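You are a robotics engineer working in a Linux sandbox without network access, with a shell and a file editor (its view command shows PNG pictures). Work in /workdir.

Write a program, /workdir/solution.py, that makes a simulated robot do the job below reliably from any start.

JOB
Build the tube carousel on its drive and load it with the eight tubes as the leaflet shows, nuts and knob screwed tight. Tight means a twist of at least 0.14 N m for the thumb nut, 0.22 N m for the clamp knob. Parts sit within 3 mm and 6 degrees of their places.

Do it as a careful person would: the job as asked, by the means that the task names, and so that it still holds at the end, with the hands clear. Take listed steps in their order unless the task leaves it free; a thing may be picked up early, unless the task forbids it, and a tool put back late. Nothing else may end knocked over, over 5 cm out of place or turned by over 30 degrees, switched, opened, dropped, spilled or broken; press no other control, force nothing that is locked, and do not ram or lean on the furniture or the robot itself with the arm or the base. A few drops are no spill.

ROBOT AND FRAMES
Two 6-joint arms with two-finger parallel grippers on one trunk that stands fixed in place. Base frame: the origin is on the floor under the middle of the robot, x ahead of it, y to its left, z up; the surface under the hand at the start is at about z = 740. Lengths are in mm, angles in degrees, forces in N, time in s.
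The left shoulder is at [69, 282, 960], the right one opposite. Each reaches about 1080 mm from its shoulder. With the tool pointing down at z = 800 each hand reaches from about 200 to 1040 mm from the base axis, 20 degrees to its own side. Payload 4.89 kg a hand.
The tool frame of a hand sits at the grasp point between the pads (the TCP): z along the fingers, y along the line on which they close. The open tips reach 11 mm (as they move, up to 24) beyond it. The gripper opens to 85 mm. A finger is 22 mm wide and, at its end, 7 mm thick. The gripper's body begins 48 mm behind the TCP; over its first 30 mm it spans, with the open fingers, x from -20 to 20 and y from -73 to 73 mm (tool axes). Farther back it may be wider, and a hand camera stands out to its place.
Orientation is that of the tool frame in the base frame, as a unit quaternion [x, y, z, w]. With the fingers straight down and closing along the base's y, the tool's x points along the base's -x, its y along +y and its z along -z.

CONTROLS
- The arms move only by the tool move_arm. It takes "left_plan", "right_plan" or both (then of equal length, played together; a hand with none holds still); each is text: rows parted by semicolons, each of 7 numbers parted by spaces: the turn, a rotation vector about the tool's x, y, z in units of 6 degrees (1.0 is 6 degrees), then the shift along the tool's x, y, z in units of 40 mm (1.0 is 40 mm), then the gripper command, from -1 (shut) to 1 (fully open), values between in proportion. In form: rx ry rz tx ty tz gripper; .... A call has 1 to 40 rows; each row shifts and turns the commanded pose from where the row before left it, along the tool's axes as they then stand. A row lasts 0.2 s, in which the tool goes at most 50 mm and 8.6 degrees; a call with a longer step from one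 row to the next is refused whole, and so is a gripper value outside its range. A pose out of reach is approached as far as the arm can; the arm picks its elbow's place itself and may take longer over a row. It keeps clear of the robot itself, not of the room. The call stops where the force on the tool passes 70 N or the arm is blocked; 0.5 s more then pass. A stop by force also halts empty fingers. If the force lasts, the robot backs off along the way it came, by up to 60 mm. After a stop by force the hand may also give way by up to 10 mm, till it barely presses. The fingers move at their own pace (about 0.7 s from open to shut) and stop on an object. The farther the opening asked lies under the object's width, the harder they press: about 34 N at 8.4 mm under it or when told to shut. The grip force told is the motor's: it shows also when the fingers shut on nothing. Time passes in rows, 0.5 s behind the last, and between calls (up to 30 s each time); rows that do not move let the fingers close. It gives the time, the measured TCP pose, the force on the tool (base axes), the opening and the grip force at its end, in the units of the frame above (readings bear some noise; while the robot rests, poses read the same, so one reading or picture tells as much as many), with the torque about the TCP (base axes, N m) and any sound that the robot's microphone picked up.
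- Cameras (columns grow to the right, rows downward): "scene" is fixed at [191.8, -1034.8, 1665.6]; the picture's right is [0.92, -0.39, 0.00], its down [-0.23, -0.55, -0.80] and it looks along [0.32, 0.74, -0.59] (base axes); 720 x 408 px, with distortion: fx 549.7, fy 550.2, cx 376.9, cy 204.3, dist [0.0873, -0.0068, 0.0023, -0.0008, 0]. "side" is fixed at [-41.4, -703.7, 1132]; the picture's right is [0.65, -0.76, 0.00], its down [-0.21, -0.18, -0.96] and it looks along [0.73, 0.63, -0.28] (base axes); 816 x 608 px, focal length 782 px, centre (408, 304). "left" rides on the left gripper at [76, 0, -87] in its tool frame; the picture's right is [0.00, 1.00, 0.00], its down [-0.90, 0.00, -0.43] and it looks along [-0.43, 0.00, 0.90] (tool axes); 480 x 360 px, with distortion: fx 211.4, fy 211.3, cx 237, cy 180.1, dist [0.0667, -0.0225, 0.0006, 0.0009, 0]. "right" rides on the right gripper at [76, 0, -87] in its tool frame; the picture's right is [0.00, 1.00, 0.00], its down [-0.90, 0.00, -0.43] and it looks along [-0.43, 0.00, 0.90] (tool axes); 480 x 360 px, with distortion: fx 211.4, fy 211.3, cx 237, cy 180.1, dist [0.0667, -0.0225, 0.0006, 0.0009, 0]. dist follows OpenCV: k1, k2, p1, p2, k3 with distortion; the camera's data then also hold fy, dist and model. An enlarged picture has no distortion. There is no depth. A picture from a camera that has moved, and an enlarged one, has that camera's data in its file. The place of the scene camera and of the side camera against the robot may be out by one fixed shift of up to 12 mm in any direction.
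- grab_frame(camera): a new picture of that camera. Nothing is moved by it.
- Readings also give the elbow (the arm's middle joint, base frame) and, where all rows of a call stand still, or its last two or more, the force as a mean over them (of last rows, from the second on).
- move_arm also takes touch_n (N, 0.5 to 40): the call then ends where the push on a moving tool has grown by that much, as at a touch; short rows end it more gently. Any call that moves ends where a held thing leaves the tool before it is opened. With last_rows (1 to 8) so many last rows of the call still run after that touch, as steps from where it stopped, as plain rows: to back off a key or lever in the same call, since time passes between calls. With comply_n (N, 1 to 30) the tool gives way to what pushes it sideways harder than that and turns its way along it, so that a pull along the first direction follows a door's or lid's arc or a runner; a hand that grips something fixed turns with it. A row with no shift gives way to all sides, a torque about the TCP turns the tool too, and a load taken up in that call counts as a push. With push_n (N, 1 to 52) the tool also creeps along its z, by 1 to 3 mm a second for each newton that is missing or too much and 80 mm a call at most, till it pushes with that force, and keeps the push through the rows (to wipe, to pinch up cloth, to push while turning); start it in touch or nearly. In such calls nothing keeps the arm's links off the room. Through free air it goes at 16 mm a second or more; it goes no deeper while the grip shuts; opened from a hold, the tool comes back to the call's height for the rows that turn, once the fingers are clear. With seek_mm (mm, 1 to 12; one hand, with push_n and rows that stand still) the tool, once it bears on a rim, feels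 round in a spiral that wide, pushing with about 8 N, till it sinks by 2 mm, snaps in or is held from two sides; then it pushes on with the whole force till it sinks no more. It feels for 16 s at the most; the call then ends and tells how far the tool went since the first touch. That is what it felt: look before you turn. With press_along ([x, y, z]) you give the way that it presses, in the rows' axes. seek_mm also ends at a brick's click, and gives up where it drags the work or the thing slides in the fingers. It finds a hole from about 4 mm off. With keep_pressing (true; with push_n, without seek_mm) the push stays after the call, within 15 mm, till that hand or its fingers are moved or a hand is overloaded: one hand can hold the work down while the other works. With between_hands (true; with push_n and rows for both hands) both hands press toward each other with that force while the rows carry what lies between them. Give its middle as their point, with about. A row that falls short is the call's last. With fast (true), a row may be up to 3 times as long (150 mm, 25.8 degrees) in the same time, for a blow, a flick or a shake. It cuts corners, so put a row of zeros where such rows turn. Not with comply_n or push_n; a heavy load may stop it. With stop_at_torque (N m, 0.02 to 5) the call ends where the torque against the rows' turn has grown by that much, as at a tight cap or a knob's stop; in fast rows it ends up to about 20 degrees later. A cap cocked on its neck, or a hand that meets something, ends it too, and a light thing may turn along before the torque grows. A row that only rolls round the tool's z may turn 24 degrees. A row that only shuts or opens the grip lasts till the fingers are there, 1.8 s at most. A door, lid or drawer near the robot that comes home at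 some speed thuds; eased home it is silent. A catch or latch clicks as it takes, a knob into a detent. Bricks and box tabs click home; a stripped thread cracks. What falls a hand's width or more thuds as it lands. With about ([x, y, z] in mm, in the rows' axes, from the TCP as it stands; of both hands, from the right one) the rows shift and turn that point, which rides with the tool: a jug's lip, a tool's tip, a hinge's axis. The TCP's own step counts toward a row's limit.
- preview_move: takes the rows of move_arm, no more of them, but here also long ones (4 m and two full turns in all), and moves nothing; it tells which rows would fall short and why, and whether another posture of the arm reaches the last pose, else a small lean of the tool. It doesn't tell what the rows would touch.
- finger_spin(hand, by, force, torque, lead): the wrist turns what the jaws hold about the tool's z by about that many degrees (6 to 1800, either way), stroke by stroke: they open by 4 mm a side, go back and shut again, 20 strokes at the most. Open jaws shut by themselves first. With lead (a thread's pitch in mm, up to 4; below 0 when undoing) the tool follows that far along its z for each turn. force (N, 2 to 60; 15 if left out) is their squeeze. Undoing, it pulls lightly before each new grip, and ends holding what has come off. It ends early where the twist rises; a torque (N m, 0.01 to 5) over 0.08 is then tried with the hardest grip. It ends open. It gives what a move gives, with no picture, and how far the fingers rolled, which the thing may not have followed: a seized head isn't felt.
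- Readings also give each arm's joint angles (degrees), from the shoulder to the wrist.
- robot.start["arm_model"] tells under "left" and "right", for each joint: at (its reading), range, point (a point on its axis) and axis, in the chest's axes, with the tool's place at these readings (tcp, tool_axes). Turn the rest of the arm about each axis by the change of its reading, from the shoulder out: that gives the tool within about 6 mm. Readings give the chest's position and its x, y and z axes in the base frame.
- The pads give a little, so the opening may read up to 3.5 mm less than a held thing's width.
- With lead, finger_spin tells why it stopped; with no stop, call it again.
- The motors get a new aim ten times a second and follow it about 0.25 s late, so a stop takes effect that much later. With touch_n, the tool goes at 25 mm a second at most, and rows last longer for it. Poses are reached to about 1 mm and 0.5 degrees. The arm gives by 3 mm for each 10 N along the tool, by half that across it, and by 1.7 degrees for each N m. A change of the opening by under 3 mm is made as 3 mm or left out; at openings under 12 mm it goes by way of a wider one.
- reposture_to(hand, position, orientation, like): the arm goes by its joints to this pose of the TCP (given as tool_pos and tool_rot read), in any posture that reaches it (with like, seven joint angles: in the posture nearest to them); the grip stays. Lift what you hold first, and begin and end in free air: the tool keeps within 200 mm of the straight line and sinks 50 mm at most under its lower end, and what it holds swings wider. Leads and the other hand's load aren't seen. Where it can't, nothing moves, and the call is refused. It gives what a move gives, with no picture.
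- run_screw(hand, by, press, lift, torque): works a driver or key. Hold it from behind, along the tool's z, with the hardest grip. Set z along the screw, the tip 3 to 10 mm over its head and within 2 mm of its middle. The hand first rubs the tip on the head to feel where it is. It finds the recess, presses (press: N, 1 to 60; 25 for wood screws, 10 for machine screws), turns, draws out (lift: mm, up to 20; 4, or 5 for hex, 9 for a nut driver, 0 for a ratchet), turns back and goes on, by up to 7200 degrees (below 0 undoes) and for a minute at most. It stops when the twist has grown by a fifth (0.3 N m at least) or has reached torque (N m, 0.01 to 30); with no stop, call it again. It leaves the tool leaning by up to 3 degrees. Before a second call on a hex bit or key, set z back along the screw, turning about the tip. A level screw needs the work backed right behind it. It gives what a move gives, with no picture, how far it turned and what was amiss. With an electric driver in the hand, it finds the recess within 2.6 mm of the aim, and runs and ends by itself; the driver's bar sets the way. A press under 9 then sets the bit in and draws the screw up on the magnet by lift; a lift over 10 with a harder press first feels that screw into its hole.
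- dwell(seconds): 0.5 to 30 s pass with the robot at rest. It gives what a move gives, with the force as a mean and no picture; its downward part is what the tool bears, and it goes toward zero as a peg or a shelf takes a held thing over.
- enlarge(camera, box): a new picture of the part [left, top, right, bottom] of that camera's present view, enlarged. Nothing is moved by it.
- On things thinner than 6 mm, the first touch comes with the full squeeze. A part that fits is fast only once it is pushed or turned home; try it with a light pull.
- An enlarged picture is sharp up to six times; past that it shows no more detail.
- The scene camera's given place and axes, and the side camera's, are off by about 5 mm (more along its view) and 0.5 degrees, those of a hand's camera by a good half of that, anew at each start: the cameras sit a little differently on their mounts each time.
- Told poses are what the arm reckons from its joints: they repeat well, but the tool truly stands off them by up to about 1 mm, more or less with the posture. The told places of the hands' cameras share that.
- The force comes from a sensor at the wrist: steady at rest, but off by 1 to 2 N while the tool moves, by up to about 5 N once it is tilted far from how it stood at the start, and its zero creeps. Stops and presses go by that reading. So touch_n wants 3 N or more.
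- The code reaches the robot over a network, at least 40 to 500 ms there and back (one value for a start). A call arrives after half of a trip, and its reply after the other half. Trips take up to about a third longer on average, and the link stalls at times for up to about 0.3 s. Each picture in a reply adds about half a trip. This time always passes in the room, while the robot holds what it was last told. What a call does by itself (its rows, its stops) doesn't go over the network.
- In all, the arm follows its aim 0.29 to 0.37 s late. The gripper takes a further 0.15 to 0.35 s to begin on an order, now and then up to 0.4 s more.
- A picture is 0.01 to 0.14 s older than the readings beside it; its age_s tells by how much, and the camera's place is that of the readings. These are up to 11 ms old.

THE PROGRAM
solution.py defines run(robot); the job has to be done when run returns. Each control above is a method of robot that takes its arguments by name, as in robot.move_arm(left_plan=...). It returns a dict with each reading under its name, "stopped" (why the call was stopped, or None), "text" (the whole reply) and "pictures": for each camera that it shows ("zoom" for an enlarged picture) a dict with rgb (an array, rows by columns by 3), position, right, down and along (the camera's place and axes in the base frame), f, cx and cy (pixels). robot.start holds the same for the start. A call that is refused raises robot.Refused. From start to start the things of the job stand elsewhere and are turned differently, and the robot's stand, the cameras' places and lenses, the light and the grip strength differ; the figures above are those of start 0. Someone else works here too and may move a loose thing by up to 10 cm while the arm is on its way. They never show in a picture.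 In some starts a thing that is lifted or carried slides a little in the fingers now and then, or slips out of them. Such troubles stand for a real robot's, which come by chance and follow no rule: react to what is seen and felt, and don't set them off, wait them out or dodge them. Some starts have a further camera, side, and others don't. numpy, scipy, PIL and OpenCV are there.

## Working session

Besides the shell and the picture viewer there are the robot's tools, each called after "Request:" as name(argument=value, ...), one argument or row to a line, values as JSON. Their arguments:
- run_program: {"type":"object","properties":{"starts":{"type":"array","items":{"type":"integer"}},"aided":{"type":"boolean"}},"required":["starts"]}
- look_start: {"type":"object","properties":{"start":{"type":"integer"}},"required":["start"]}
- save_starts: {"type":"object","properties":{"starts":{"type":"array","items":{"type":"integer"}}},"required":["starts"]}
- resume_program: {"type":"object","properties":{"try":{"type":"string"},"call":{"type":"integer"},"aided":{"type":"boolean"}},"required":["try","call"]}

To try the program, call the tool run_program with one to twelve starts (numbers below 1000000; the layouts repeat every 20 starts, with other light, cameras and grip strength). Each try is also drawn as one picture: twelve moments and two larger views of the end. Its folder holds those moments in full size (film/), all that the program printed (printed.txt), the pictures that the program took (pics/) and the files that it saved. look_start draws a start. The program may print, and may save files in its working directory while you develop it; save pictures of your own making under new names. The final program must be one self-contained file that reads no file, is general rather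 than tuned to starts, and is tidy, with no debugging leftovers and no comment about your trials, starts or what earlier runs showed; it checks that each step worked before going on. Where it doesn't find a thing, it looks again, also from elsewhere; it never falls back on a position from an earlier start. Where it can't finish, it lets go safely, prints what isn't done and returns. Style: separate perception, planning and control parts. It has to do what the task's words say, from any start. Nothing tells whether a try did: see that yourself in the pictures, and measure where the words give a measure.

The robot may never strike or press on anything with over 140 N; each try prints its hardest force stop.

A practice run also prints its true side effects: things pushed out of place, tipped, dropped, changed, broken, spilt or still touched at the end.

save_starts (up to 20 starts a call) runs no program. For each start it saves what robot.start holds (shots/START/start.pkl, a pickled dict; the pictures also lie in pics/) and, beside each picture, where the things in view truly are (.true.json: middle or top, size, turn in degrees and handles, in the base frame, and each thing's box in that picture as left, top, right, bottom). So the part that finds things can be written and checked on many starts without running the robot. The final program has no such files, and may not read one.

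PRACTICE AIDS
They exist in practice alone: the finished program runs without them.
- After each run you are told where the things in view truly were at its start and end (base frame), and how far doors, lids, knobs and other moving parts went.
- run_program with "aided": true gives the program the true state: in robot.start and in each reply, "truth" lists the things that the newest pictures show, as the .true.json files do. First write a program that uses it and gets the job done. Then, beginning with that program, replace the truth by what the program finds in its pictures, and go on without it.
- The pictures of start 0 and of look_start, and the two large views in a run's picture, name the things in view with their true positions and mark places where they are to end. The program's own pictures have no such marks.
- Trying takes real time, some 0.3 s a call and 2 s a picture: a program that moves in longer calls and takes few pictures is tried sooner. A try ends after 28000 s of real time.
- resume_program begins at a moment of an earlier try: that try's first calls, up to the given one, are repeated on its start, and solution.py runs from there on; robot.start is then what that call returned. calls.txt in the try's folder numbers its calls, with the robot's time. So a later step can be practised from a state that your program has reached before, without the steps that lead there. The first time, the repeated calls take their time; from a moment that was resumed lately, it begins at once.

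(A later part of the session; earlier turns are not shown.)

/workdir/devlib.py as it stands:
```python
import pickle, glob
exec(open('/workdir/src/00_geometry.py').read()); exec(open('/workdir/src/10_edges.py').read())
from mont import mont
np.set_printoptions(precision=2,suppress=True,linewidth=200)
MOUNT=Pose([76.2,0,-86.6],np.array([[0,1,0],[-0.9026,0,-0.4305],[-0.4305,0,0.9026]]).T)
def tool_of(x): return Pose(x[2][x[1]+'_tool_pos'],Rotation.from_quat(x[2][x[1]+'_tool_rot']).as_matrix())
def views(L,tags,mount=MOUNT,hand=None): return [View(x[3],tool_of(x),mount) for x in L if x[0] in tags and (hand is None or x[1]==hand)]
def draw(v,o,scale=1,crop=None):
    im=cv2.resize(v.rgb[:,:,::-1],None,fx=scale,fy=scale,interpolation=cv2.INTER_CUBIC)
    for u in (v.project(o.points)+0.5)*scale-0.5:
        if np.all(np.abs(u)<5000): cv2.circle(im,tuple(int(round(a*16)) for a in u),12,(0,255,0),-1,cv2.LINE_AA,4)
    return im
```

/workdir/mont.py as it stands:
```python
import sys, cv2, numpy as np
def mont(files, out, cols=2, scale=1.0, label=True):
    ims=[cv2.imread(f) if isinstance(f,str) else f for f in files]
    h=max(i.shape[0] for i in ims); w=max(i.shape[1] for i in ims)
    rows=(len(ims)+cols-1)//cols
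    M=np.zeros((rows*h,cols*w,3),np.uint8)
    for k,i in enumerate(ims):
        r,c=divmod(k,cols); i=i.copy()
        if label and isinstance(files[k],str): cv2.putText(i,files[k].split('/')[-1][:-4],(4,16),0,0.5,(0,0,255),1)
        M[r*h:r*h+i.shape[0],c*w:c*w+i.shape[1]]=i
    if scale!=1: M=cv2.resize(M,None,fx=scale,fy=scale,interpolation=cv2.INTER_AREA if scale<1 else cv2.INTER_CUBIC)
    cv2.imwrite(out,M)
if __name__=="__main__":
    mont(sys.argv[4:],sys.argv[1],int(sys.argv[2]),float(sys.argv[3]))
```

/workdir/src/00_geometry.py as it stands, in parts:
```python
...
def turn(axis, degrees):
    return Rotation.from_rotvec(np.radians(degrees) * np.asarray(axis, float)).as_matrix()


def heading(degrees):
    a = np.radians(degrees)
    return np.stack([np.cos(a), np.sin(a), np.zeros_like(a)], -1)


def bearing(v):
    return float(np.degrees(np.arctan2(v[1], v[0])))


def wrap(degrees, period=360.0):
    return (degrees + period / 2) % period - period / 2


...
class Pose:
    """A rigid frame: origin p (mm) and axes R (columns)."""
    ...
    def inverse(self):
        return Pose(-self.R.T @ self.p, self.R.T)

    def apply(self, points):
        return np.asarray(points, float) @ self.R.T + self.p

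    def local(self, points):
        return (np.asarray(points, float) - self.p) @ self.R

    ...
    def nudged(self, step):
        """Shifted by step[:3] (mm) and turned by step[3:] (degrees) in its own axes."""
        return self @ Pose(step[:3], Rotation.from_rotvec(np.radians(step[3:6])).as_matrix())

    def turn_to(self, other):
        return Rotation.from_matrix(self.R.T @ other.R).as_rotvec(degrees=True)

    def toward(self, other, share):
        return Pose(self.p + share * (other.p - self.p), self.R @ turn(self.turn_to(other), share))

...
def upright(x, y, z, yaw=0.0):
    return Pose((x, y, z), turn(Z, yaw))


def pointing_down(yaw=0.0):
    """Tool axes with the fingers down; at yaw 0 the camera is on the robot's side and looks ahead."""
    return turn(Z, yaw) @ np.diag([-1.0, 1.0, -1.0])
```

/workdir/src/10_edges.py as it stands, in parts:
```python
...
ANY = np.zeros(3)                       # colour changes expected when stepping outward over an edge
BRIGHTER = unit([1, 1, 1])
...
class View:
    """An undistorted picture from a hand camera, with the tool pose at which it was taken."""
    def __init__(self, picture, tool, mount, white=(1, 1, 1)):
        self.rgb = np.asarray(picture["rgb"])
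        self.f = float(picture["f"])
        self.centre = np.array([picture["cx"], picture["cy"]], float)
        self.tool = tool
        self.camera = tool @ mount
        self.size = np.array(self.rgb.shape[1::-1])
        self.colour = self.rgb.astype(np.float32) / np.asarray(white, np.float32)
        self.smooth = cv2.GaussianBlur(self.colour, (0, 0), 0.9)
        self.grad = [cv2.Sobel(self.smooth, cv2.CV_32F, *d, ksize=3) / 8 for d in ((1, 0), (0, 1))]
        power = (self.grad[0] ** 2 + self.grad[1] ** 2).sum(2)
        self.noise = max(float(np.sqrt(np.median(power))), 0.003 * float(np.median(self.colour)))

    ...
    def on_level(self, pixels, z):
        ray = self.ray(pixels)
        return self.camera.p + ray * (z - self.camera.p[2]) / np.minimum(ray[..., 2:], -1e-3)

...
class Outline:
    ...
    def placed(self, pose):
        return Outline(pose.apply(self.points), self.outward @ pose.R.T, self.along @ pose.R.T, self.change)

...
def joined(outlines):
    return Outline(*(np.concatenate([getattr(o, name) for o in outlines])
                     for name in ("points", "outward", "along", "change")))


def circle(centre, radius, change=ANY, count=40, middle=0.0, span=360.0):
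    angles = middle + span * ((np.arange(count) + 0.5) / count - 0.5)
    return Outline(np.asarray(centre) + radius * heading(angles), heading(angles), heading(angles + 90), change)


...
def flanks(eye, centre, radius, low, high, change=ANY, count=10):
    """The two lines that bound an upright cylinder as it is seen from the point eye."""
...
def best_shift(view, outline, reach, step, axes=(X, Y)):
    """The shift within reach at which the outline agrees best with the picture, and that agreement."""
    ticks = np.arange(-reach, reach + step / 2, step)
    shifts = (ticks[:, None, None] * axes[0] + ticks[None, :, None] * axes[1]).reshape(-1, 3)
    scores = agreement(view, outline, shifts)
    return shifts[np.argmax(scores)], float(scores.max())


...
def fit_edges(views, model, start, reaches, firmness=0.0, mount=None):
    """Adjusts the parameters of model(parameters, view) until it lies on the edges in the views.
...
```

```bash
cd /workdir; sed -i 's/self.centre = np.array(\[picture\["cx"\], picture\["cy"\]\], float)/self.centre = np.array([picture["cx"], picture["cy"]], float) - 0.5/' src/10_edges.py
cat >> devlib.py <<'EOF'
def tool_of(x):
    p=x[3]; R=np.array([p['right'],p['down'],p['along']]).T; U,_,Vt=np.linalg.svd(R); return Pose(p['position'],U@Vt)@MOUNT.inverse()
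EOF
cat > t5.py <<'EOF'
exec(open('devlib.py').read())
L=pickle.load(open('runs/005_start0/log.pkl','rb')); L0=pickle.load(open('runs/003_start0/log.pkl','rb'))
M=MOUNT.nudged([.66,-1.07,1.1,.16,.12,.18]); ims=[]
V=views(L0,['upper','upperhub'])
def m(p,v):
    return joined([circle(p[9]*heading(22.5+45*k)+4*Z,p[10],BRIGHTER,16) for k in range(8)]+[circle(p[11]*heading(45+90*k)+4*Z,p[12],BRIGHTER,16) for k in range(4)]+[circle(4*Z,90),circle(p[13]*Z,p[14],BRIGHTER),circle(p[13]*Z,p[15])]).placed(upright(p[6],p[7],740,p[8]))
mt=lambda p:MOUNT.nudged(p[:6])
p,s=fit_edges(V,m,[0,0,0,0,0,0,693,-253,0,74,9.5,50,4,22,4.5,15],[3,2,1.5,1,.8,.6],firmness=[.3,.3,.3,2,2,2]+[0]*10,mount=mt); print(p,s); MR=mt(p)
ims+=[draw(V[0],m(p,V[0]),2),draw(V[1],m(p,V[1]),2)]
V=views(L0+L,['lower','lowerside','stud'],M)
def m(p,v):
    T=upright(p[0],p[1],740,p[2]); eye=T.local(v.camera.p)
    return joined([circle(p[3]*heading(22.5+45*k)+p[5]*Z,p[4],ANY,16) for k in range(8)]+[circle(p[5]*Z,90,BRIGHTER,40,bearing(-eye),200)]+[flanks(eye,p[6]*heading(45+90*k),p[7],52,61) for k in range(4)]+[circle(p[6]*heading(45+90*k)+p[8]*Z,p[9],ANY,16) for k in range(4)]).placed(T)
p,s=fit_edges(V,m,[642,231.3,-4,74,9,8,50,3,64,2],[1.5,1,.8,.6,.4]); print(p,s)
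ims+=[draw(V[0],m(p,V[0]),2),draw(V[6],m(p,V[6]),2)]
V=views(L,['knob','knobside'],MR)
def m(p,v): return joined([circle(p[:3],p[3],ANY,40,bearing(p[:3]-v.camera.p),200),circle([p[0],p[1],p[4]],p[3],ANY,40,bearing(v.camera.p-p[:3]),150)])
sh,sc=best_shift(V[0],m(np.array([600,-408,762,21,749]),V[0]),10,.5)
p,s=fit_edges(V,m,[600+sh[0],-408+sh[1],762,21,749],[4,3,2,1.5,1]); print(p,s)
ims+=[draw(V[0],m(p,V[0]),2),draw(V[3],m(p,V[3]),2)]
mont(ims,'view/a.png',2,.8)
# rack, leaflet, walls
v=views(L,['rack'],M)[0]
for n,uv,z in [('flange',(124,121),743),('flange',(354,121),743),('top',(130,127),775),('top',(349,127),775),('topfar',(138,214),775),('hole',(265,149),775),('leaf corner',(66,145),740),('wall',(240,307),740)]: print(n,v.on_level(np.array(uv,float),z))
EOF
python3 t5.py
```

```text
[   1.49   -1.14   -2.69    0.2     0.19    0.06  692.54 -253.24   -0.06   73.77    9.14   49.95    4.02   23.87    4.49   15.24] 0.48985042735042733
[641.89 231.35  -3.61  73.98   9.47   8.95  50.18   3.03  65.04   1.99] 0.2687376725838264
[ 600.5  -403.69  762.95   19.37  748.3 ] 0.953125
flange [787.33 116.39 743.  ]
flange [788.12 334.73 743.  ]
top [785.21 136.58 775.  ]
top [785.89 321.16 775.  ]
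topfar [870.67 126.03 775.  ]
hole [805.02 250.12 775.  ]
leaf corner [811.66  51.9  740.  ]
wall [1038.77  214.78  740.  ]
```

View /workdir/view/a.png

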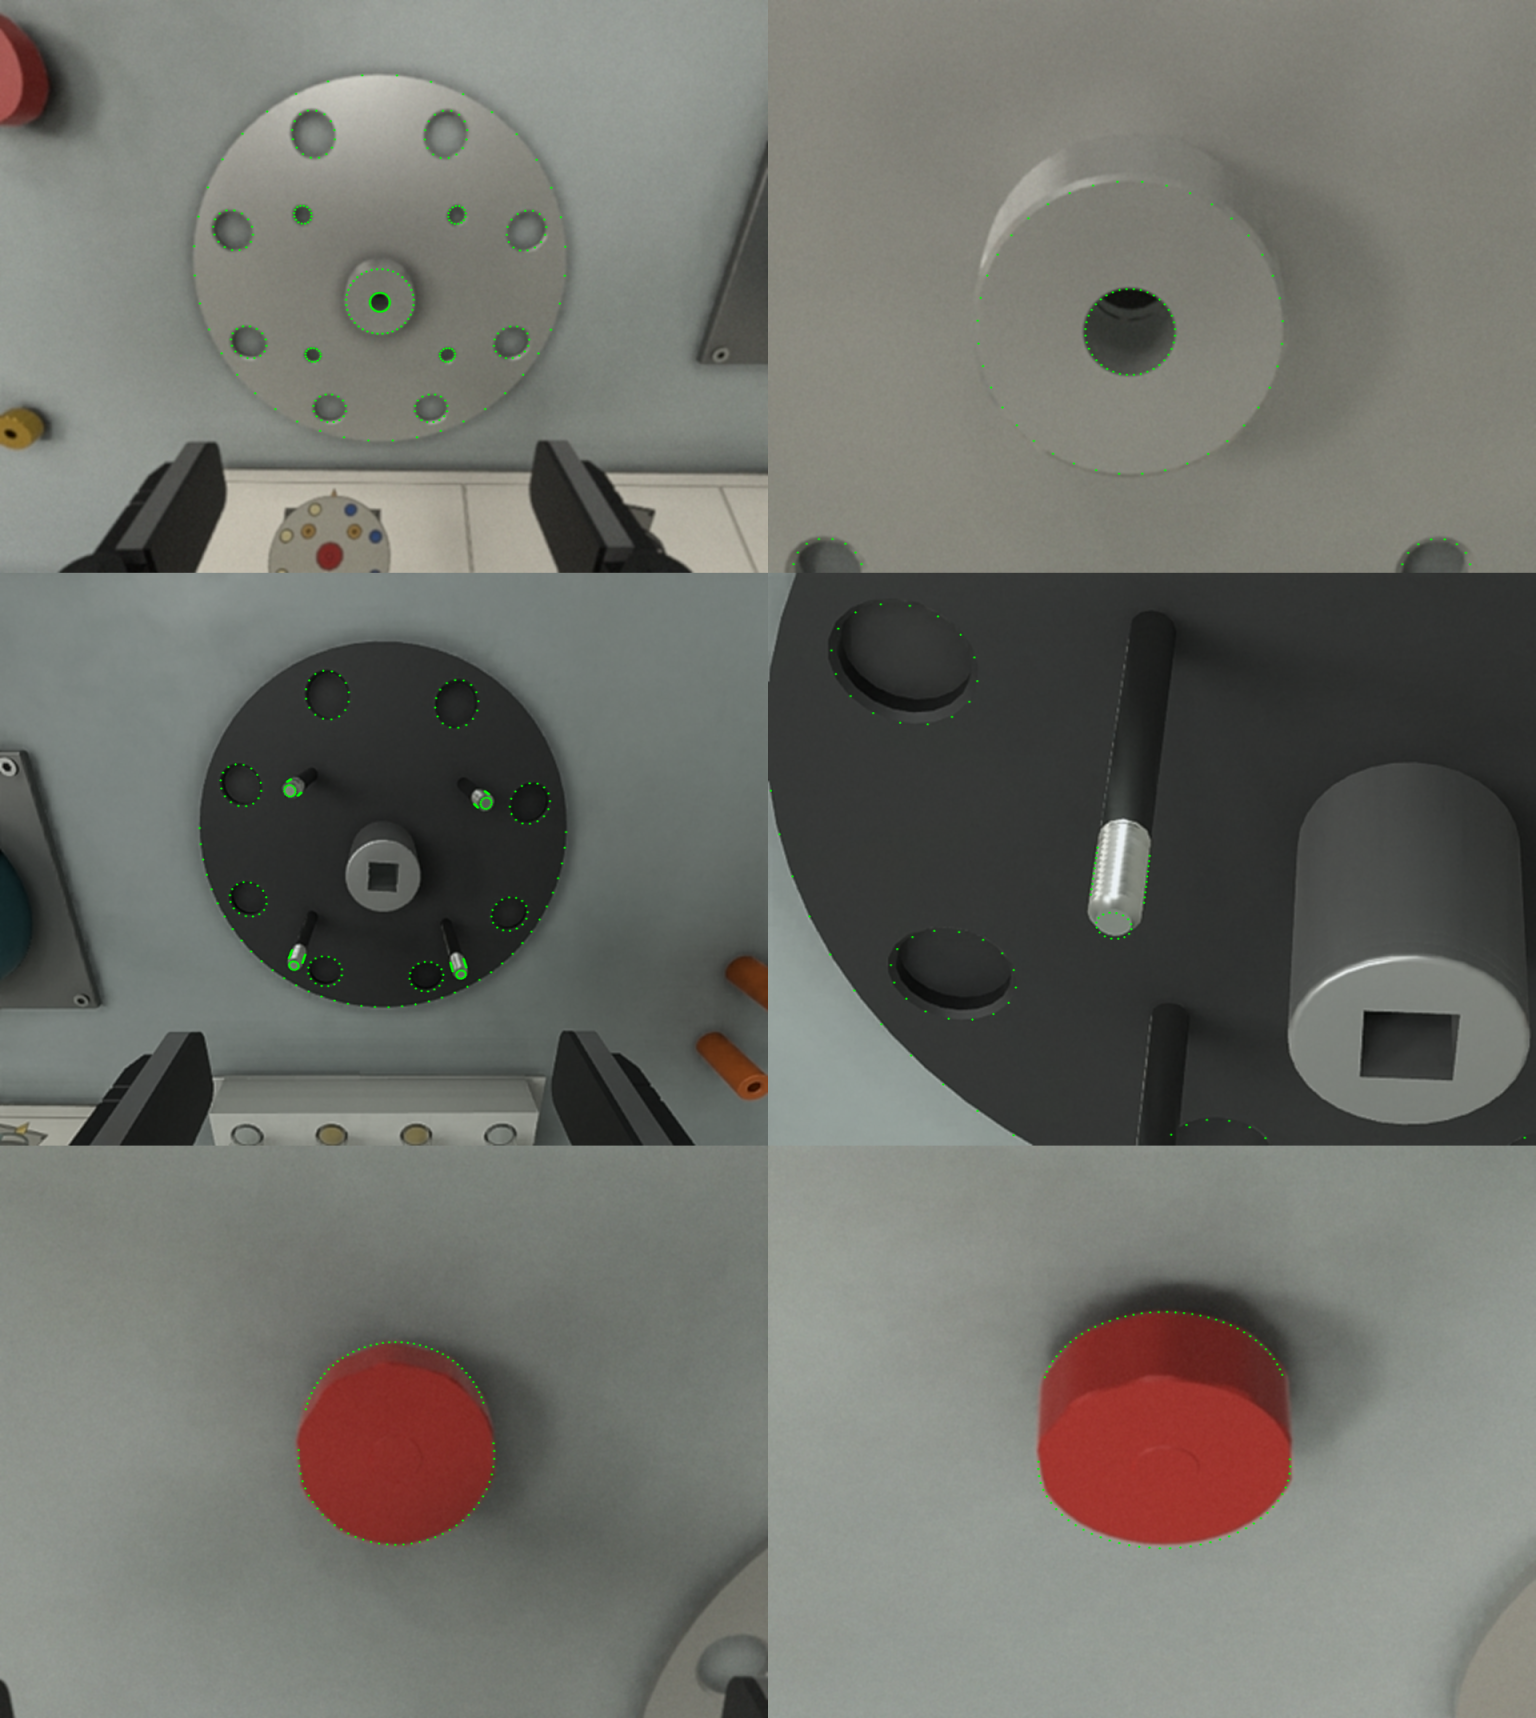

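```bash
cd /workdir
cat > explib2.py <<'EOF'
import pickle, time
np.set_printoptions(precision=2,suppress=True,linewidth=200)
MOUNT=Pose([76.2,0,-86.6],np.array([[0,1,0],[-0.9026,0,-0.4305],[-0.4305,0,0.9026]]).T)
MOUNT.R=Rotation.from_matrix(MOUNT.R).as_matrix()
CAL={'left':MOUNT.nudged([.66,-1.07,1.1,.16,.12,.18]),'right':MOUNT.nudged([1.49,-1.14,-1.,0.2,0.19,0.06])}
def told(p):
    return Pose(p['position'],Rotation.from_matrix(np.array([p['right'],p['down'],p['along']]).T).as_matrix())@MOUNT.inverse()
class B:
    def __init__(s,robot): s.r=robot; s.last=robot.start; s.log=[]; s.g={h:s.last[h+'_width']/42.5-1 if s.last[h+'_finger_force']<5 else -1 for h in('left','right')}; s.fix={}; s.g={h:min(1,g) for h,g in s.g.items()}
    def reading(s,h): return Pose(s.last[h+'_tool_pos'], Rotation.from_quat(s.last[h+'_tool_rot']).as_matrix())
    def pose(s,h): return s.fix.get(h) or s.reading(h)
    def go(s,h,T,g=None,step=40,tail=0,**kw):
        if g is not None: s.g[h]=g
        P=s.pose(h); rv=P.turn_to(T)
        n=int(max(1,np.ceil(np.linalg.norm(T.p-P.p)/step),np.ceil(np.linalg.norm(rv)/8)))
        rows=[' '.join('%.5f'%v for v in [*(rv/n/6),*(P.toward(T,i/n).R.T@(T.p-P.p)/n/40),s.g[h]]) for i in range(n)]+['0 0 0 0 0 0 %.4f'%s.g[h]]*tail
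        s.last=s.r.move_arm(**{h+'_plan':';'.join(rows)},**kw); s.fix.pop(h,None)
        return s.last
    def still(s,h,g=None,n=1,**kw):
        if g is not None: s.g[h]=g
        s.last=s.r.move_arm(**{h+'_plan':';'.join(['0 0 0 0 0 0 %.4f'%s.g[h]]*n)},**kw); s.fix.pop(h,None)
    def rep(s,h,tag):
        r=s.last; known=('tool_pos','tool_rot','force','ft_torque','width','joint','elbow','chest','clock')
        print(tag,r['clock'],'p',r[h+'_tool_pos'],'yaw %.1f'%wrap(s.reading(h).yaw-180),'F',r[h+'_force'],'T',r[h+'_ft_torque'],'w',r[h+'_width'],r[h+'_finger_force'],r['stopped'],[l for l in r['text'].split('\n') if not any(k in l.split(':')[0] for k in known)])
    def zoom(s,h,P,mag,tag):
        q=(s.pose(h)@MOUNT).local(P)
        u=237+211.4*q[0]/q[2]; v=180+211.4*q[1]/q[2]
        w=240/mag; hh=180/mag
        u=np.clip(u,w,480-w); v=np.clip(v,hh,360-hh)
        r=s.r.enlarge(camera=h,box=[int(u-w),int(v-hh),int(u+w),int(v+hh)]); p=dict(r['pictures']['zoom'])
        s.log.append((tag,h,{k:v for k,v in s.last.items() if k not in('pictures',)},p))
        s.fix[h]=told(p)
        return View(p,told(p),CAL[h])
    def exact(s,h,T,**kw):
        s.go(h,T,**kw); s.zoom(h,T.p+T.R[:,2]*20,3,'fix'); s.log.pop()
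    def save(s): pickle.dump(s.log,open('log.pkl','wb'))
def G(w): return w/42.5-1
def dn(x,y,z,yaw=0): return Pose([x,y,z],pointing_down(yaw))
EOF
cat > exp.py <<'EOF'
def run(robot):
    b=B(robot); h='left'; D=(664.3,-9.7)
    try:
        b.go('right',dn(450,-400,1000))
        T=dn(506,-93.7,850); b.exact(h,T,g=G(64))
        for k in range(5):
            print('err',b.pose(h).p-T.p,T.turn_to(b.pose(h)),'reading',b.reading(h).p-b.pose(h).p); b.exact(h,T)
        b.exact(h,dn(506,-93.7,764),step=20); print(b.pose(h).p); b.zoom(h,[506,-94,752],2.5,'ring0')
        b.still(h,G(36)); b.rep(h,'grip'); b.zoom(h,[506,-94,752],2.5,'ring1')
        b.go(h,dn(506,-93.7,920)); b.rep(h,'lift')
        b.exact(h,dn(*D,905)); b.zoom(h,[*D,885],2.5,'ring2'); print(b.pose(h).p)
        b.go(h,dn(*D,850),touch_n=6); b.rep(h,'down'); b.zoom(h,[*D,840],2,'ring3')
        b.go(h,dn(*D,795),touch_n=6); b.rep(h,'down'); b.zoom(h,[*D,790],1.5,'ring4')
        b.still(h,G(56)); b.rep(h,'open'); b.go(h,dn(*D,930)); b.zoom(h,[*D,790],3,'ring5')
        P=(642,231.3); yaw=-3.7
        b.exact(h,dn(*P,880,yaw),g=G(50)); b.exact(h,dn(*P,790,yaw),step=20); b.rep(h,'at'); b.zoom(h,[*P,780],2.5,'low0')
        b.still(h,-1); b.rep(h,'grip'); b.zoom(h,[*P,780],2.5,'low1')
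        b.go(h,dn(*P,945,yaw)); b.rep(h,'lift'); b.zoom(h,[*P,920],1,'low2')
        b.exact(h,dn(*D,932)); b.zoom(h,[*D,920],1,'low3'); b.zoom(h,[*D,930],4,'low4')
        b.go(h,dn(*D,830),touch_n=10); b.rep(h,'down'); b.zoom(h,[*D,830],2,'low5')
    finally: b.save()
EOF
cat > mkexp.sh <<'EOF'
cat src/00_geometry.py src/10_edges.py explib2.py exp.py > solution.py
EOF
cat > last.sh <<'EOF'
R=$(ls -d runs/* | tail -1); echo $R; cat $R/printed.txt; tail -1 $R/calls.txt; rm -f view/a.png; python3 -c "
import pickle,cv2
from mont import mont
L=pickle.load(open('$R/log.pkl','rb'))
ims=[cv2.putText(x[3]['rgb'][:,:,::-1].copy(),x[0],(4,16),0,.6,(0,0,255),1) for x in L]
mont(ims[-${2:-16}:],'view/a.png',4,${1:-0.8})
"
EOF
sh mkexp.sh
```

```text
(no output)
```

Request:
run_program(
  starts=[0],
)

```text
start 0: the program ran to its end; ended at 41 s after 44 calls; force stops 0; side effects: tc lower is still touched; picture: runs/006_start0/film.png
truly, at the start (base frame, mm): thrust ring middle [506.0, -94.0, 746.0], turned -76.0 degrees; lower disc middle [642.0, 231.0, 772.0], turned -94.0 degrees; upper disc middle [693.0, -253.0, 751.0], turned -90.0 degrees; spacer middle [764.0, 434.0, 760.0], turned 144.0 degrees; spacer middle [946.0, 157.0, 760.0], turned 164.0 degrees; spacer middle [712.0, 436.0, 760.0], turned -96.0 degrees; spacer middle [931.0, 347.0, 760.0], turned -76.0 degrees; cream-capped saline tube middle [805.0, 300.0, 794.0], turned -90.0 degrees; cream-capped saline tube middle [853.0, 250.0, 794.0], turned -90.0 degrees; blue-capped broth tube middle [805.0, 200.0, 794.0], turned -90.0 degrees; blue-capped broth tube middle [853.0, 150.0, 794.0], turned -90.0 degrees; blue-capped broth tube middle [805.0, 250.0, 794.0], turned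 -90.0 degrees; blue-capped broth tube middle [853.0, 300.0, 794.0], turned -90.0 degrees; cream-capped saline tube middle [853.0, 200.0, 794.0], turned -90.0 degrees; cream-capped saline tube middle [805.0, 150.0, 794.0], turned -90.0 degrees; thumb nut middle [440.0, -33.0, 747.0], turned 14.0 degrees
truly, at the end (base frame, mm): thrust ring middle [664.0, -10.0, 782.0], turned -70.0 degrees; lower disc middle [664.0, -10.0, 820.0], turned -90.0 degrees; upper disc middle [693.0, -253.0, 751.0], turned -90.0 degrees; spacer middle [764.0, 434.0, 760.0], turned 144.0 degrees; spacer middle [946.0, 157.0, 760.0], turned 164.0 degrees; spacer middle [712.0, 436.0, 760.0], turned -96.0 degrees; spacer middle [931.0, 347.0, 760.0], turned -76.0 degrees; cream-capped saline tube middle [805.0, 300.0, 794.0], turned -90.0 degrees; cream-capped saline tube middle [853.0, 250.0, 794.0], turned -90.0 degrees; blue-capped broth tube middle [805.0, 200.0, 794.0], turned -90.0 degrees; blue-capped broth tube middle [853.0, 150.0, 794.0], turned -90.0 degrees; blue-capped broth tube middle [805.0, 250.0, 794.0], turned -90.0 degrees; blue-capped broth tube middle [853.0, 300.0, 794.0], turned -90.0 degrees; cream-capped saline tube middle [853.0, 200.0, 794.0], turned -90.0 degrees; cream-capped saline tube middle [805.0, 150.0, 794.0], turned -90.0 degrees; thumb nut middle [440.0, -33.0, 747.0], turned 14.0 degrees
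err [-1.43  0.51 -0.04] [-0.01 -0.05  0.01] reading [ 0.03 -0.51 -0.36]
err [ 0.8  -0.06  0.29] [ 0.04 -0.06  0.01] reading [ 0.   -0.64 -0.19]
err [0.1  0.12 0.29] [ 0.05 -0.06  0.01] reading [-0.4  -0.42 -0.59]
err [0.19 0.12 0.18] [ 0.05 -0.06  0.  ] reading [-0.29 -0.32 -0.58]
err [0.19 0.13 0.28] [ 0.04 -0.06  0.  ] reading [-0.29 -0.43 -0.68]
[505.65 -94.07 764.04]
grip 14.8 p [505.6, -94.3, 763.7] yaw 0.0 F [0.1, 0.6, 0.0] T [-0.11, 0.02, 0.0] w 42.8 20.5 None []
lift 16.4 p [506.1, -93.5, 919.5] yaw 0.0 F [-0.5, 0.3, -1.9] T [-0.07, -0.06, -0.01] w 42.8 20.6 None []
[663.77  -8.99 904.96]
down 21.2 p [664.3, -9.9, 849.6] yaw 0.0 F [-0.2, 0.3, -1.5] T [-0.05, -0.03, 0.0] w 42.8 20.2 None []
down 23.3 p [664.2, -9.9, 824.2] yaw 0.0 F [-1.4, 0.8, 0.7] T [-0.08, -0.06, 0.02] w 42.8 20.4 stopped in row 2 (left hand): the force on the tool changed by as much as was asked; the commanded pose now lies on the row's line, as far along as the tool got ["stopped in row 2 (left hand): the force on the tool changed by as much as was asked; the commanded pose now lies on the row's line, as far along as the tool got"]
open 24.7 p [664.2, -9.9, 824.2] yaw 0.0 F [-0.3, 0.5, -0.2] T [-0.07, -0.03, 0.0] w 56.4 0.1 None []
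at 30.1 p [641.9, 230.6, 789.3] yaw -3.7 F [-0.1, -0.3, -0.1] T [0.04, -0.04, 0.0] w 50.4 0.1 None []
grip 31.5 p [641.7, 230.6, 789.3] yaw -3.7 F [-0.5, 0.2, 0.6] T [0.34, 0.01, 0.09] w 32.0 34.2 None []
lift 33.2 p [642.6, 230.4, 944.5] yaw -3.7 F [-0.2, -0.1, -4.8] T [-0.01, -0.02, 0.0] w 32.0 33.4 None []
down 40.6 p [664.1, -10.0, 837.6] yaw -0.0 F [0.1, 0.6, -2.0] T [-0.2, 0.0, 0.0] w 32.0 33.6 stopped in row 3 (left hand): the force on the tool changed by as much as was asked; the commanded pose now lies on the row's line, as far along as the tool got ["stopped in row 3 (left hand): the force on the tool changed by as much as was asked; the commanded pose now lies on the row's line, as far along as the tool got"]
```

```bash
cd /workdir; sh last.sh
```

```text
runs/006_start0
err [-1.43  0.51 -0.04] [-0.01 -0.05  0.01] reading [ 0.03 -0.51 -0.36]
err [ 0.8  -0.06  0.29] [ 0.04 -0.06  0.01] reading [ 0.   -0.64 -0.19]
err [0.1  0.12 0.29] [ 0.05 -0.06  0.01] reading [-0.4  -0.42 -0.59]
err [0.19 0.12 0.18] [ 0.05 -0.06  0.  ] reading [-0.29 -0.32 -0.58]
err [0.19 0.13 0.28] [ 0.04 -0.06  0.  ] reading [-0.29 -0.43 -0.68]
[505.65 -94.07 764.04]
grip 14.8 p [505.6, -94.3, 763.7] yaw 0.0 F [0.1, 0.6, 0.0] T [-0.11, 0.02, 0.0] w 42.8 20.5 None []
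lift 16.4 p [506.1, -93.5, 919.5] yaw 0.0 F [-0.5, 0.3, -1.9] T [-0.07, -0.06, -0.01] w 42.8 20.6 None []
[663.77  -8.99 904.96]
down 21.2 p [664.3, -9.9, 849.6] yaw 0.0 F [-0.2, 0.3, -1.5] T [-0.05, -0.03, 0.0] w 42.8 20.2 None []
down 23.3 p [664.2, -9.9, 824.2] yaw 0.0 F [-1.4, 0.8, 0.7] T [-0.08, -0.06, 0.02] w 42.8 20.4 stopped in row 2 (left hand): the force on the tool changed by as much as was asked; the commanded pose now lies on the row's line, as far along as the tool got ["stopped in row 2 (left hand): the force on the tool changed by as much as was asked; the commanded pose now lies on the row's line, as far along as the tool got"]
open 24.7 p [664.2, -9.9, 824.2] yaw 0.0 F [-0.3, 0.5, -0.2] T [-0.07, -0.03, 0.0] w 56.4 0.1 None []
at 30.1 p [641.9, 230.6, 789.3] yaw -3.7 F [-0.1, -0.3, -0.1] T [0.04, -0.04, 0.0] w 50.4 0.1 None []
grip 31.5 p [641.7, 230.6, 789.3] yaw -3.7 F [-0.5, 0.2, 0.6] T [0.34, 0.01, 0.09] w 32.0 34.2 None []
lift 33.2 p [642.6, 230.4, 944.5] yaw -3.7 F [-0.2, -0.1, -4.8] T [-0.01, -0.02, 0.0] w 32.0 33.4 None []
down 40.6 p [664.1, -10.0, 837.6] yaw -0.0 F [0.1, 0.6, -2.0] T [-0.2, 0.0, 0.0] w 32.0 33.6 stopped in row 3 (left hand): the force on the tool changed by as much as was asked; the commanded pose now lies on the row's line, as far along as the tool got ["stopped in row 3 (left hand): the force on the tool changed by as much as was asked; the commanded pose now lies on the row's line, as far along as the tool got"]
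44 40.7 s enlarge
```

View /workdir/view/a.png

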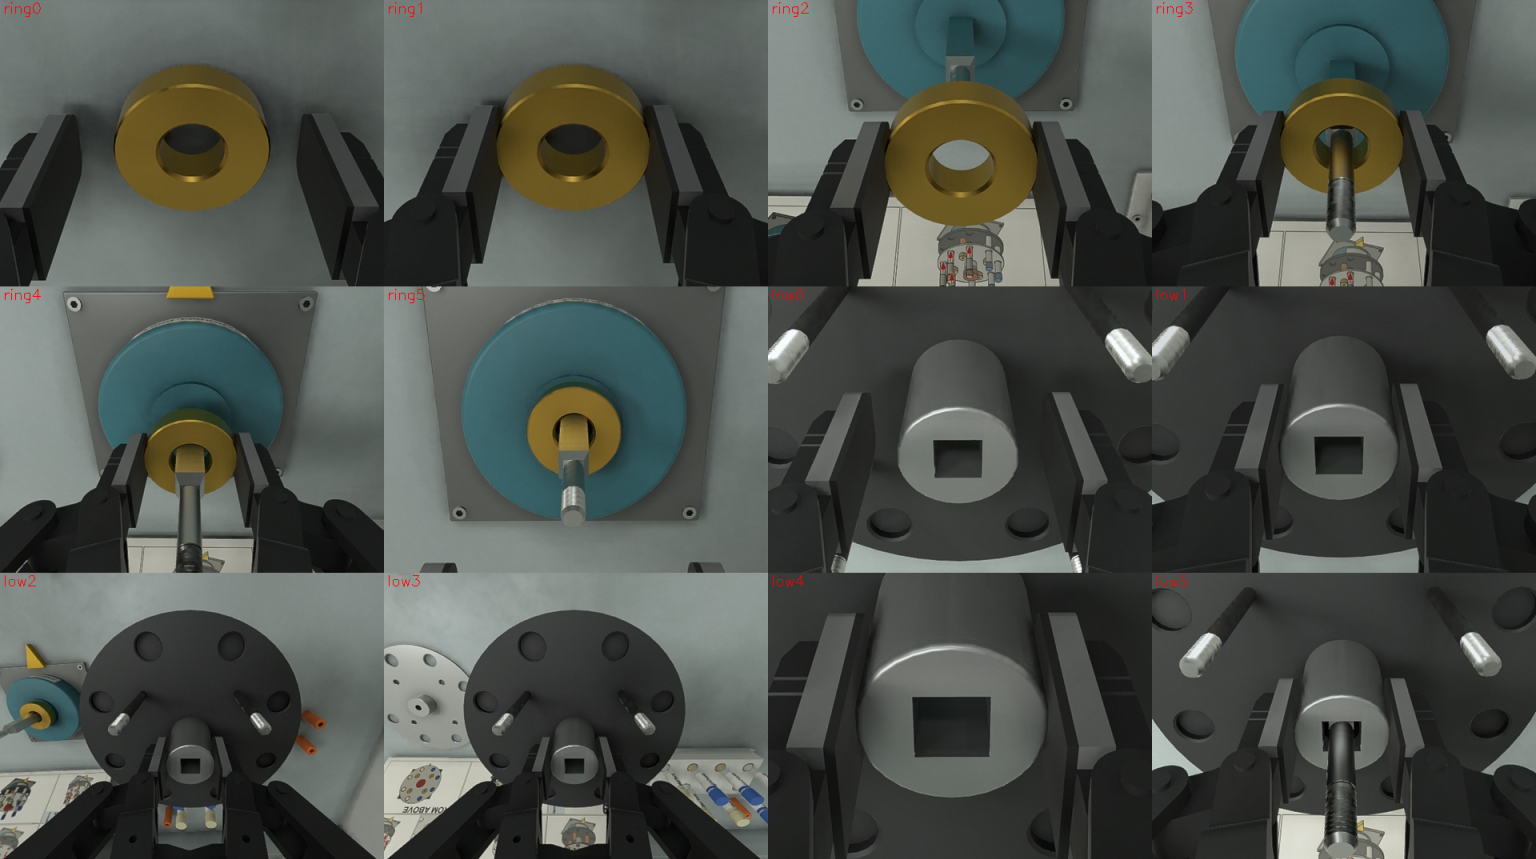

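```bash
cd /workdir; cat > exp.py <<'EOF'
def run(robot):
    b=B(robot); h='left'; D=(664.3,-9.7)
    def where(): b.zoom(h,b.pose(h).apply([0,0,20]),3,'fix'); b.log.pop(); return b.pose(h).p
    def row(*d):
        R=b.reading(h).R; v=R.T@np.array(d,float)/40
        b.last=robot.move_arm(left_plan='0 0 0 %.6f %.6f %.6f %.3f'%(*v,b.g[h]))
    try:
        b.still(h,G(44)); b.go(h,dn(*D,930)); b.zoom(h,[*D,820],1.5,'placed')
        for T in (dn(712,436,900),dn(600,100,930,40)):
            b.go(h,T)
            for k in range(3): print('settle',where()-T.p,end=' '); robot.dwell(seconds=0.5)
            print()
            for k in range(3): row(0,0,0); print('zero',where()-T.p,end=' ')
            print()
            for d in [(.3,0,0)]*3+[(-.3,0,0)]*3+[(0,.3,0)]*2+[(0,-.3,0)]*2+[(0,0,-10)]*2+[(0,0,10)]*2+[(3,0,0),(-3,0,0),(0,3,0),(0,-3,0)]:
                row(*d); print(d,where()-T.p,end=' ')
            print()
    finally: b.save()
EOF
sh mkexp.sh
```

```text
(no output)
```

Request:
resume_program(
  try="runs/006_start0",
  call=43,
)

```text
start 0: the program ran to its end; ended at 98 s after 101 calls; force stops 0; side effects: none; picture: runs/007_start0/film.png
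truly, at the start (base frame, mm): thrust ring middle [506.0, -94.0, 746.0], turned -76.0 degrees; lower disc middle [642.0, 231.0, 772.0], turned -94.0 degrees; upper disc middle [693.0, -253.0, 751.0], turned -90.0 degrees; spacer middle [764.0, 434.0, 760.0], turned 144.0 degrees; spacer middle [946.0, 157.0, 760.0], turned 164.0 degrees; spacer middle [712.0, 436.0, 760.0], turned -96.0 degrees; spacer middle [931.0, 347.0, 760.0], turned -76.0 degrees; cream-capped saline tube middle [805.0, 300.0, 794.0], turned -90.0 degrees; cream-capped saline tube middle [853.0, 250.0, 794.0], turned -90.0 degrees; blue-capped broth tube middle [805.0, 200.0, 794.0], turned -90.0 degrees; blue-capped broth tube middle [853.0, 150.0, 794.0], turned -90.0 degrees; blue-capped broth tube middle [805.0, 250.0, 794.0], turned -90.0 degrees; blue-capped broth tube middle [853.0, 300.0, 794.0], turned -90.0 degrees; cream-capped saline tube middle [853.0, 200.0, 794.0], turned -90.0 degrees; cream-capped saline tube middle [805.0, 150.0, 794.0], turned -90.0 degrees; thumb nut middle [440.0, -33.0, 747.0], turned 14.0 degrees
truly, at the end (base frame, mm): thrust ring middle [664.0, -10.0, 782.0], turned -70.0 degrees; lower disc middle [664.0, -10.0, 820.0], turned -90.0 degrees; upper disc middle [693.0, -253.0, 751.0], turned -90.0 degrees; spacer middle [764.0, 434.0, 760.0], turned 144.0 degrees; spacer middle [946.0, 157.0, 760.0], turned 164.0 degrees; spacer middle [712.0, 436.0, 760.0], turned -96.0 degrees; spacer middle [931.0, 347.0, 760.0], turned -76.0 degrees; cream-capped saline tube middle [805.0, 300.0, 794.0], turned -90.0 degrees; cream-capped saline tube middle [853.0, 250.0, 794.0], turned -90.0 degrees; blue-capped broth tube middle [805.0, 200.0, 794.0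], turned -90.0 degrees; blue-capped broth tube middle [853.0, 150.0, 794.0], turned -90.0 degrees; blue-capped broth tube middle [805.0, 250.0, 794.0], turned -90.0 degrees; blue-capped broth tube middle [853.0, 300.0, 794.0], turned -90.0 degrees; cream-capped saline tube middle [853.0, 200.0, 794.0], turned -90.0 degrees; cream-capped saline tube middle [805.0, 150.0, 794.0], turned -90.0 degrees; thumb nut middle [440.0, -33.0, 747.0], turned 14.0 degrees
settle [ 0.85  1.02 -1.  ] settle [ 0.66  0.65 -0.8 ] settle [ 0.65  0.64 -0.8 ] 
zero [ 0.66  0.64 -0.8 ] zero [ 0.65  0.64 -0.8 ] zero [ 0.65  0.64 -0.8 ] 
(0.3, 0, 0) [ 0.65  0.64 -0.8 ] (0.3, 0, 0) [ 1.24  0.04 -0.71] (0.3, 0, 0) [ 1.17  0.25 -0.59] (-0.3, 0, 0) [ 1.17  0.25 -0.59] (-0.3, 0, 0) [ 1.17  0.25 -0.59] (-0.3, 0, 0) [ 0.48  0.94 -0.68] (0, 0.3, 0) [ 0.45  0.93 -0.7 ] (0, 0.3, 0) [ 0.45  0.93 -0.7 ] (0, -0.3, 0) [ 0.45  0.93 -0.7 ] (0, -0.3, 0) [ 0.46  0.94 -0.7 ] (0, 0, -10) [  0.64   0.65 -11.02] (0, 0, -10) [  0.87   0.94 -21.09] (0, 0, 10) [  0.4    0.66 -10.76] (0, 0, 10) [ 0.59  0.75 -0.77] (3, 0, 0) [ 3.74  0.32 -0.71] (-3, 0, 0) [ 0.61  0.89 -0.75] (0, 3, 0) [ 0.86  3.34 -0.9 ] (0, -3, 0) [ 0.97  0.38 -0.69] 
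settle [-1.57 -0.34 -1.23] settle [-1.08  0.33 -1.16] settle [-1.08  0.34 -1.16] 
zero [-1.08  0.34 -1.16] zero [-1.08  0.34 -1.16] zero [-1.08  0.34 -1.16] 
(0.3, 0, 0) [-1.08  0.34 -1.16] (0.3, 0, 0) [-1.08  0.34 -1.16] (0.3, 0, 0) [-0.39  0.12 -1.28] (-0.3, 0, 0) [-0.38  0.12 -1.27] (-0.3, 0, 0) [-1.14  0.34 -1.13] (-0.3, 0, 0) [-1.05  0.34 -1.14] (0, 0.3, 0) [-1.05  0.34 -1.14] (0, 0.3, 0) [-1.05  0.34 -1.14] (0, -0.3, 0) [-1.05  0.34 -1.14] (0, -0.3, 0) [-1.05  0.34 -1.14] (0, 0, -10) [ -1.23   0.24 -10.59] (0, 0, -10) [ -0.86   0.22 -20.85] (0, 0, 10) [ -1.37  -0.18 -10.56] (0, 0, 10) [-1.24  0.32 -0.44] (3, 0, 0) [ 1.89 -0.07 -0.58] (-3, 0, 0) [-1.46  0.13 -0.55] (0, 3, 0) [-1.16  3.38 -0.67] (0, -3, 0) [-1.38  0.03 -0.56]
```

```bash
cd /workdir
cat > exp.py <<'EOF'
def run(robot):
    b=B(robot); h='left'; D=np.array([664.3,-9.7,0])
    def side(P,tag):
        c=robot.grab_frame(camera='side')['pictures']['side']; d=np.array(P)-c['position']
        u=c['cx']+c['f']*(d@c['right'])/(d@c['along']); v=c['cy']+c['f']*(d@c['down'])/(d@c['along'])
        r=robot.enlarge(camera='side',box=[int(u-200),int(v-150),int(u+200),int(v+150)])
        pickle.dump((dict(r['pictures']['zoom']),b.last[h+'_tool_pos'],b.last[h+'_tool_rot']),open(tag+'.pkl','wb'))
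    try:
        b.still(h,G(44)); b.go(h,dn(*D[:2],930))
        b.go('right',dn(300,-600,1000))
        b.go(h,dn(450,-150,900,48),g=1); side([450,-150,1000],'open')
        b.still(h,G(22)); side([450,-150,1000],'w22')
        b.go(h,dn(450,-150,900,-42)); side([450,-150,1000],'profile')
        b.go(h,dn(500,100,950))
        for k,(P,tilt) in enumerate([((712,436.3),0),((764,434),0),((931,347),15),((946,157),20)]):
            R=pointing_down(0)@turn(Y,-tilt); tip=lambda x,y,z: Pose(np.array([x,y,z])-R@[0,0,14],R)
            b.go(h,tip(*P,900),g=G(34)); b.exact(h,tip(*P,810),tail=2); b.exact(h,tip(*P,768),step=20,tail=2); b.still(h,G(14)); b.rep(h,'grip')
            b.go(h,tip(*P,930)); S=D+50*heading(45+90*(3-k) if k<2 else 45+90*(k-2+0)*1)
            S=D+50*heading([45,315,135,225][k])
            b.exact(h,tip(*S[:2],915),tail=2); b.exact(h,tip(*S[:2],892),tail=2); print(b.pose(h).p-tip(*S[:2],892).p)
            b.zoom(h,[*S[:2],880],2.5,'sp')
            b.go(h,tip(*S[:2],818),touch_n=5); b.rep(h,'down'); b.still(h,G(30)); b.go(h,tip(*S[:2],930))
        b.go(h,dn(*D[:2],930),g=1,tail=2); b.zoom(h,[*D[:2],830],1.4,'spacers')
        b.go(h,dn(500,350,1000)); h='right'; P=(692.6,-253.2)
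        b.go(h,dn(*P,900),g=G(50)); b.exact(h,dn(*P,800),tail=2); b.exact(h,dn(*P,770),tail=2); b.still(h,-1); b.rep(h,'grip')
        b.go(h,dn(*P,925)); b.rep(h,'lift'); b.zoom(h,[*P,900],1,'up0')
        b.exact(h,dn(*D[:2],925),tail=2); b.exact(h,dn(*D[:2],908),tail=2); print(b.pose(h).p); b.zoom(h,[*D[:2],880],1,'up1')
        b.go(h,dn(*D[:2],860),touch_n=8); b.rep(h,'down'); b.zoom(h,[*D[:2],850],1,'up2')
        b.still(h,G(44)); b.go(h,dn(*D[:2],930),tail=2); b.still(h,1); b.zoom(h,[*D[:2],840],1,'up3')
        for k in range(4): b.zoom(h,D+50*heading(45+90*k)+Z*846,5,'stud')
        b.zoom(h,D+Z*865,5,'shaft')
    finally: b.save()
EOF
sh mkexp.sh
```

```text
(no output)
```

Request:
resume_program(
  try="runs/006_start0",
  call=43,
)

```text
start 0: the program ran to its end; ended at 165 s after 100 calls; force stops 0; side effects: none; picture: runs/008_start0/film.png
truly, at the start (base frame, mm): thrust ring middle [506.0, -94.0, 746.0], turned -76.0 degrees; lower disc middle [642.0, 231.0, 772.0], turned -94.0 degrees; upper disc middle [693.0, -253.0, 751.0], turned -90.0 degrees; spacer middle [764.0, 434.0, 760.0], turned 144.0 degrees; spacer middle [946.0, 157.0, 760.0], turned 164.0 degrees; spacer middle [712.0, 436.0, 760.0], turned -96.0 degrees; spacer middle [931.0, 347.0, 760.0], turned -76.0 degrees; cream-capped saline tube middle [805.0, 300.0, 794.0], turned -90.0 degrees; cream-capped saline tube middle [853.0, 250.0, 794.0], turned -90.0 degrees; blue-capped broth tube middle [805.0, 200.0, 794.0], turned -90.0 degrees; blue-capped broth tube middle [853.0, 150.0, 794.0], turned -90.0 degrees; blue-capped broth tube middle [805.0, 250.0, 794.0], turned -90.0 degrees; blue-capped broth tube middle [853.0, 300.0, 794.0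], turned -90.0 degrees; cream-capped saline tube middle [853.0, 200.0, 794.0], turned -90.0 degrees; cream-capped saline tube middle [805.0, 150.0, 794.0], turned -90.0 degrees; thumb nut middle [440.0, -33.0, 747.0], turned 14.0 degrees
truly, at the end (base frame, mm): lower disc middle [664.0, -10.0, 820.0], turned -89.0 degrees; upper disc middle [665.0, -11.0, 867.0], turned -92.0 degrees; spacer middle [700.0, -46.0, 816.0], turned 145.0 degrees; spacer middle [630.0, -46.0, 816.0], turned 160.0 degrees; spacer middle [629.0, 25.0, 816.0], turned -76.0 degrees; cream-capped saline tube middle [805.0, 300.0, 794.0], turned -90.0 degrees; cream-capped saline tube middle [853.0, 250.0, 794.0], turned -90.0 degrees; blue-capped broth tube middle [805.0, 200.0, 794.0], turned -90.0 degrees; blue-capped broth tube middle [853.0, 150.0, 794.0], turned -90.0 degrees; blue-capped broth tube middle [805.0, 250.0, 794.0], turned -90.0 degrees; blue-capped broth tube middle [853.0, 300.0, 794.0], turned -90.0 degrees; cream-capped saline tube middle [853.0, 200.0, 794.0], turned -90.0 degrees; cream-capped saline tube middle [805.0, 150.0, 794.0], turned -90.0 degrees; thumb nut middle [440.0, -33.0, 747.0], turned 14.0 degrees; thumb nut middle [465.0, 59.0, 747.0], turned 41.0 degrees; thumb nut middle [770.0, -455.0, 747.0], turned -44.0 degrees
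 line, as far along as the tool got ["stopped in row 2 (left hand): the force on the tool changed by as much as was asked; the commanded pose now lies on the row's line, as far along as the tool got"]
grip 84.1 p [763.6, 433.4, 782.2] yaw 0.0 F [-0.3, 0.0, 0.0] T [-0.02, -0.02, 0.01] w 17.6 19.1 None []
[ 0.31  0.98 -0.08]
down 94.8 p [699.4, -46.3, 838.1] yaw 0.0 F [-0.6, 1.0, 0.8] T [-0.07, -0.04, 0.01] w 17.6 19.3 stopped in row 2 (left hand): the force on the tool changed by as much as was asked; the commanded pose now lies on the row's line, as far along as the tool got ["stopped in row 2 (left hand): the force on the tool changed by as much as was asked; the commanded pose now lies on the row's line, as far along as the tool got"]
grip 105.8 p [926.9, 346.8, 781.6] yaw 0.2 F [0.2, 0.7, -0.6] T [-0.09, 0.0, -0.04] w 17.6 18.3 None []
[ 0.07 -0.11  0.67]
down 116.3 p [625.2, 25.3, 837.4] yaw -0.3 F [0.4, 0.2, 1.2] T [-0.02, 0.02, -0.05] w 17.6 18.6 stopped in row 2 (left hand): the force on the tool changed by as much as was asked; the commanded pose now lies on the row's line, as far along as the tool got ["stopped in row 2 (left hand): the force on the tool changed by as much as was asked; the commanded pose now lies on the row's line, as far along as the tool got"]
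grip 126.5 p [941.2, 156.6, 781.2] yaw 0.1 F [-0.3, 0.2, -0.7] T [-0.02, -0.07, -0.01] w 17.2 19.8 None []
[-0.08  0.36  0.14]
down 136.7 p [624.4, -45.8, 837.2] yaw -0.1 F [0.0, 0.2, 0.0] T [-0.06, -0.1, -0.05] w 16.8 18.8 stopped in row 2 (left hand): the force on the tool changed by as much as was asked; the commanded pose now lies on the row's line, as far along as the tool got ["stopped in row 2 (left hand): the force on the tool changed by as much as was asked; the commanded pose now lies on the row's line, as far along as the tool got"]
grip 153.0 p [693.3, -253.9, 769.9] yaw 0.1 F [0.0, 0.7, 0.2] T [-0.14, -0.06, 0.0] w 32.0 33.5 None []
lift 154.5 p [692.8, -253.1, 925.3] yaw 0.0 F [-0.2, -0.1, -2.5] T [0.0, 0.0, -0.03] w 32.0 34.2 None []
[664.53 -10.35 908.12]
down 160.4 p [665.6, -10.4, 893.5] yaw 0.0 F [-0.6, -0.1, -1.2] T [0.01, -0.03, 0.0] w 32.0 34.4 stopped in row 2 (right hand): the force on the tool changed by as much as was asked; the commanded pose now lies on the row's line, as far along as the tool got ["stopped in row 2 (right hand): the force on the tool changed by as much as was asked; the commanded pose now lies on the row's line, as far along as the tool got"]
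```

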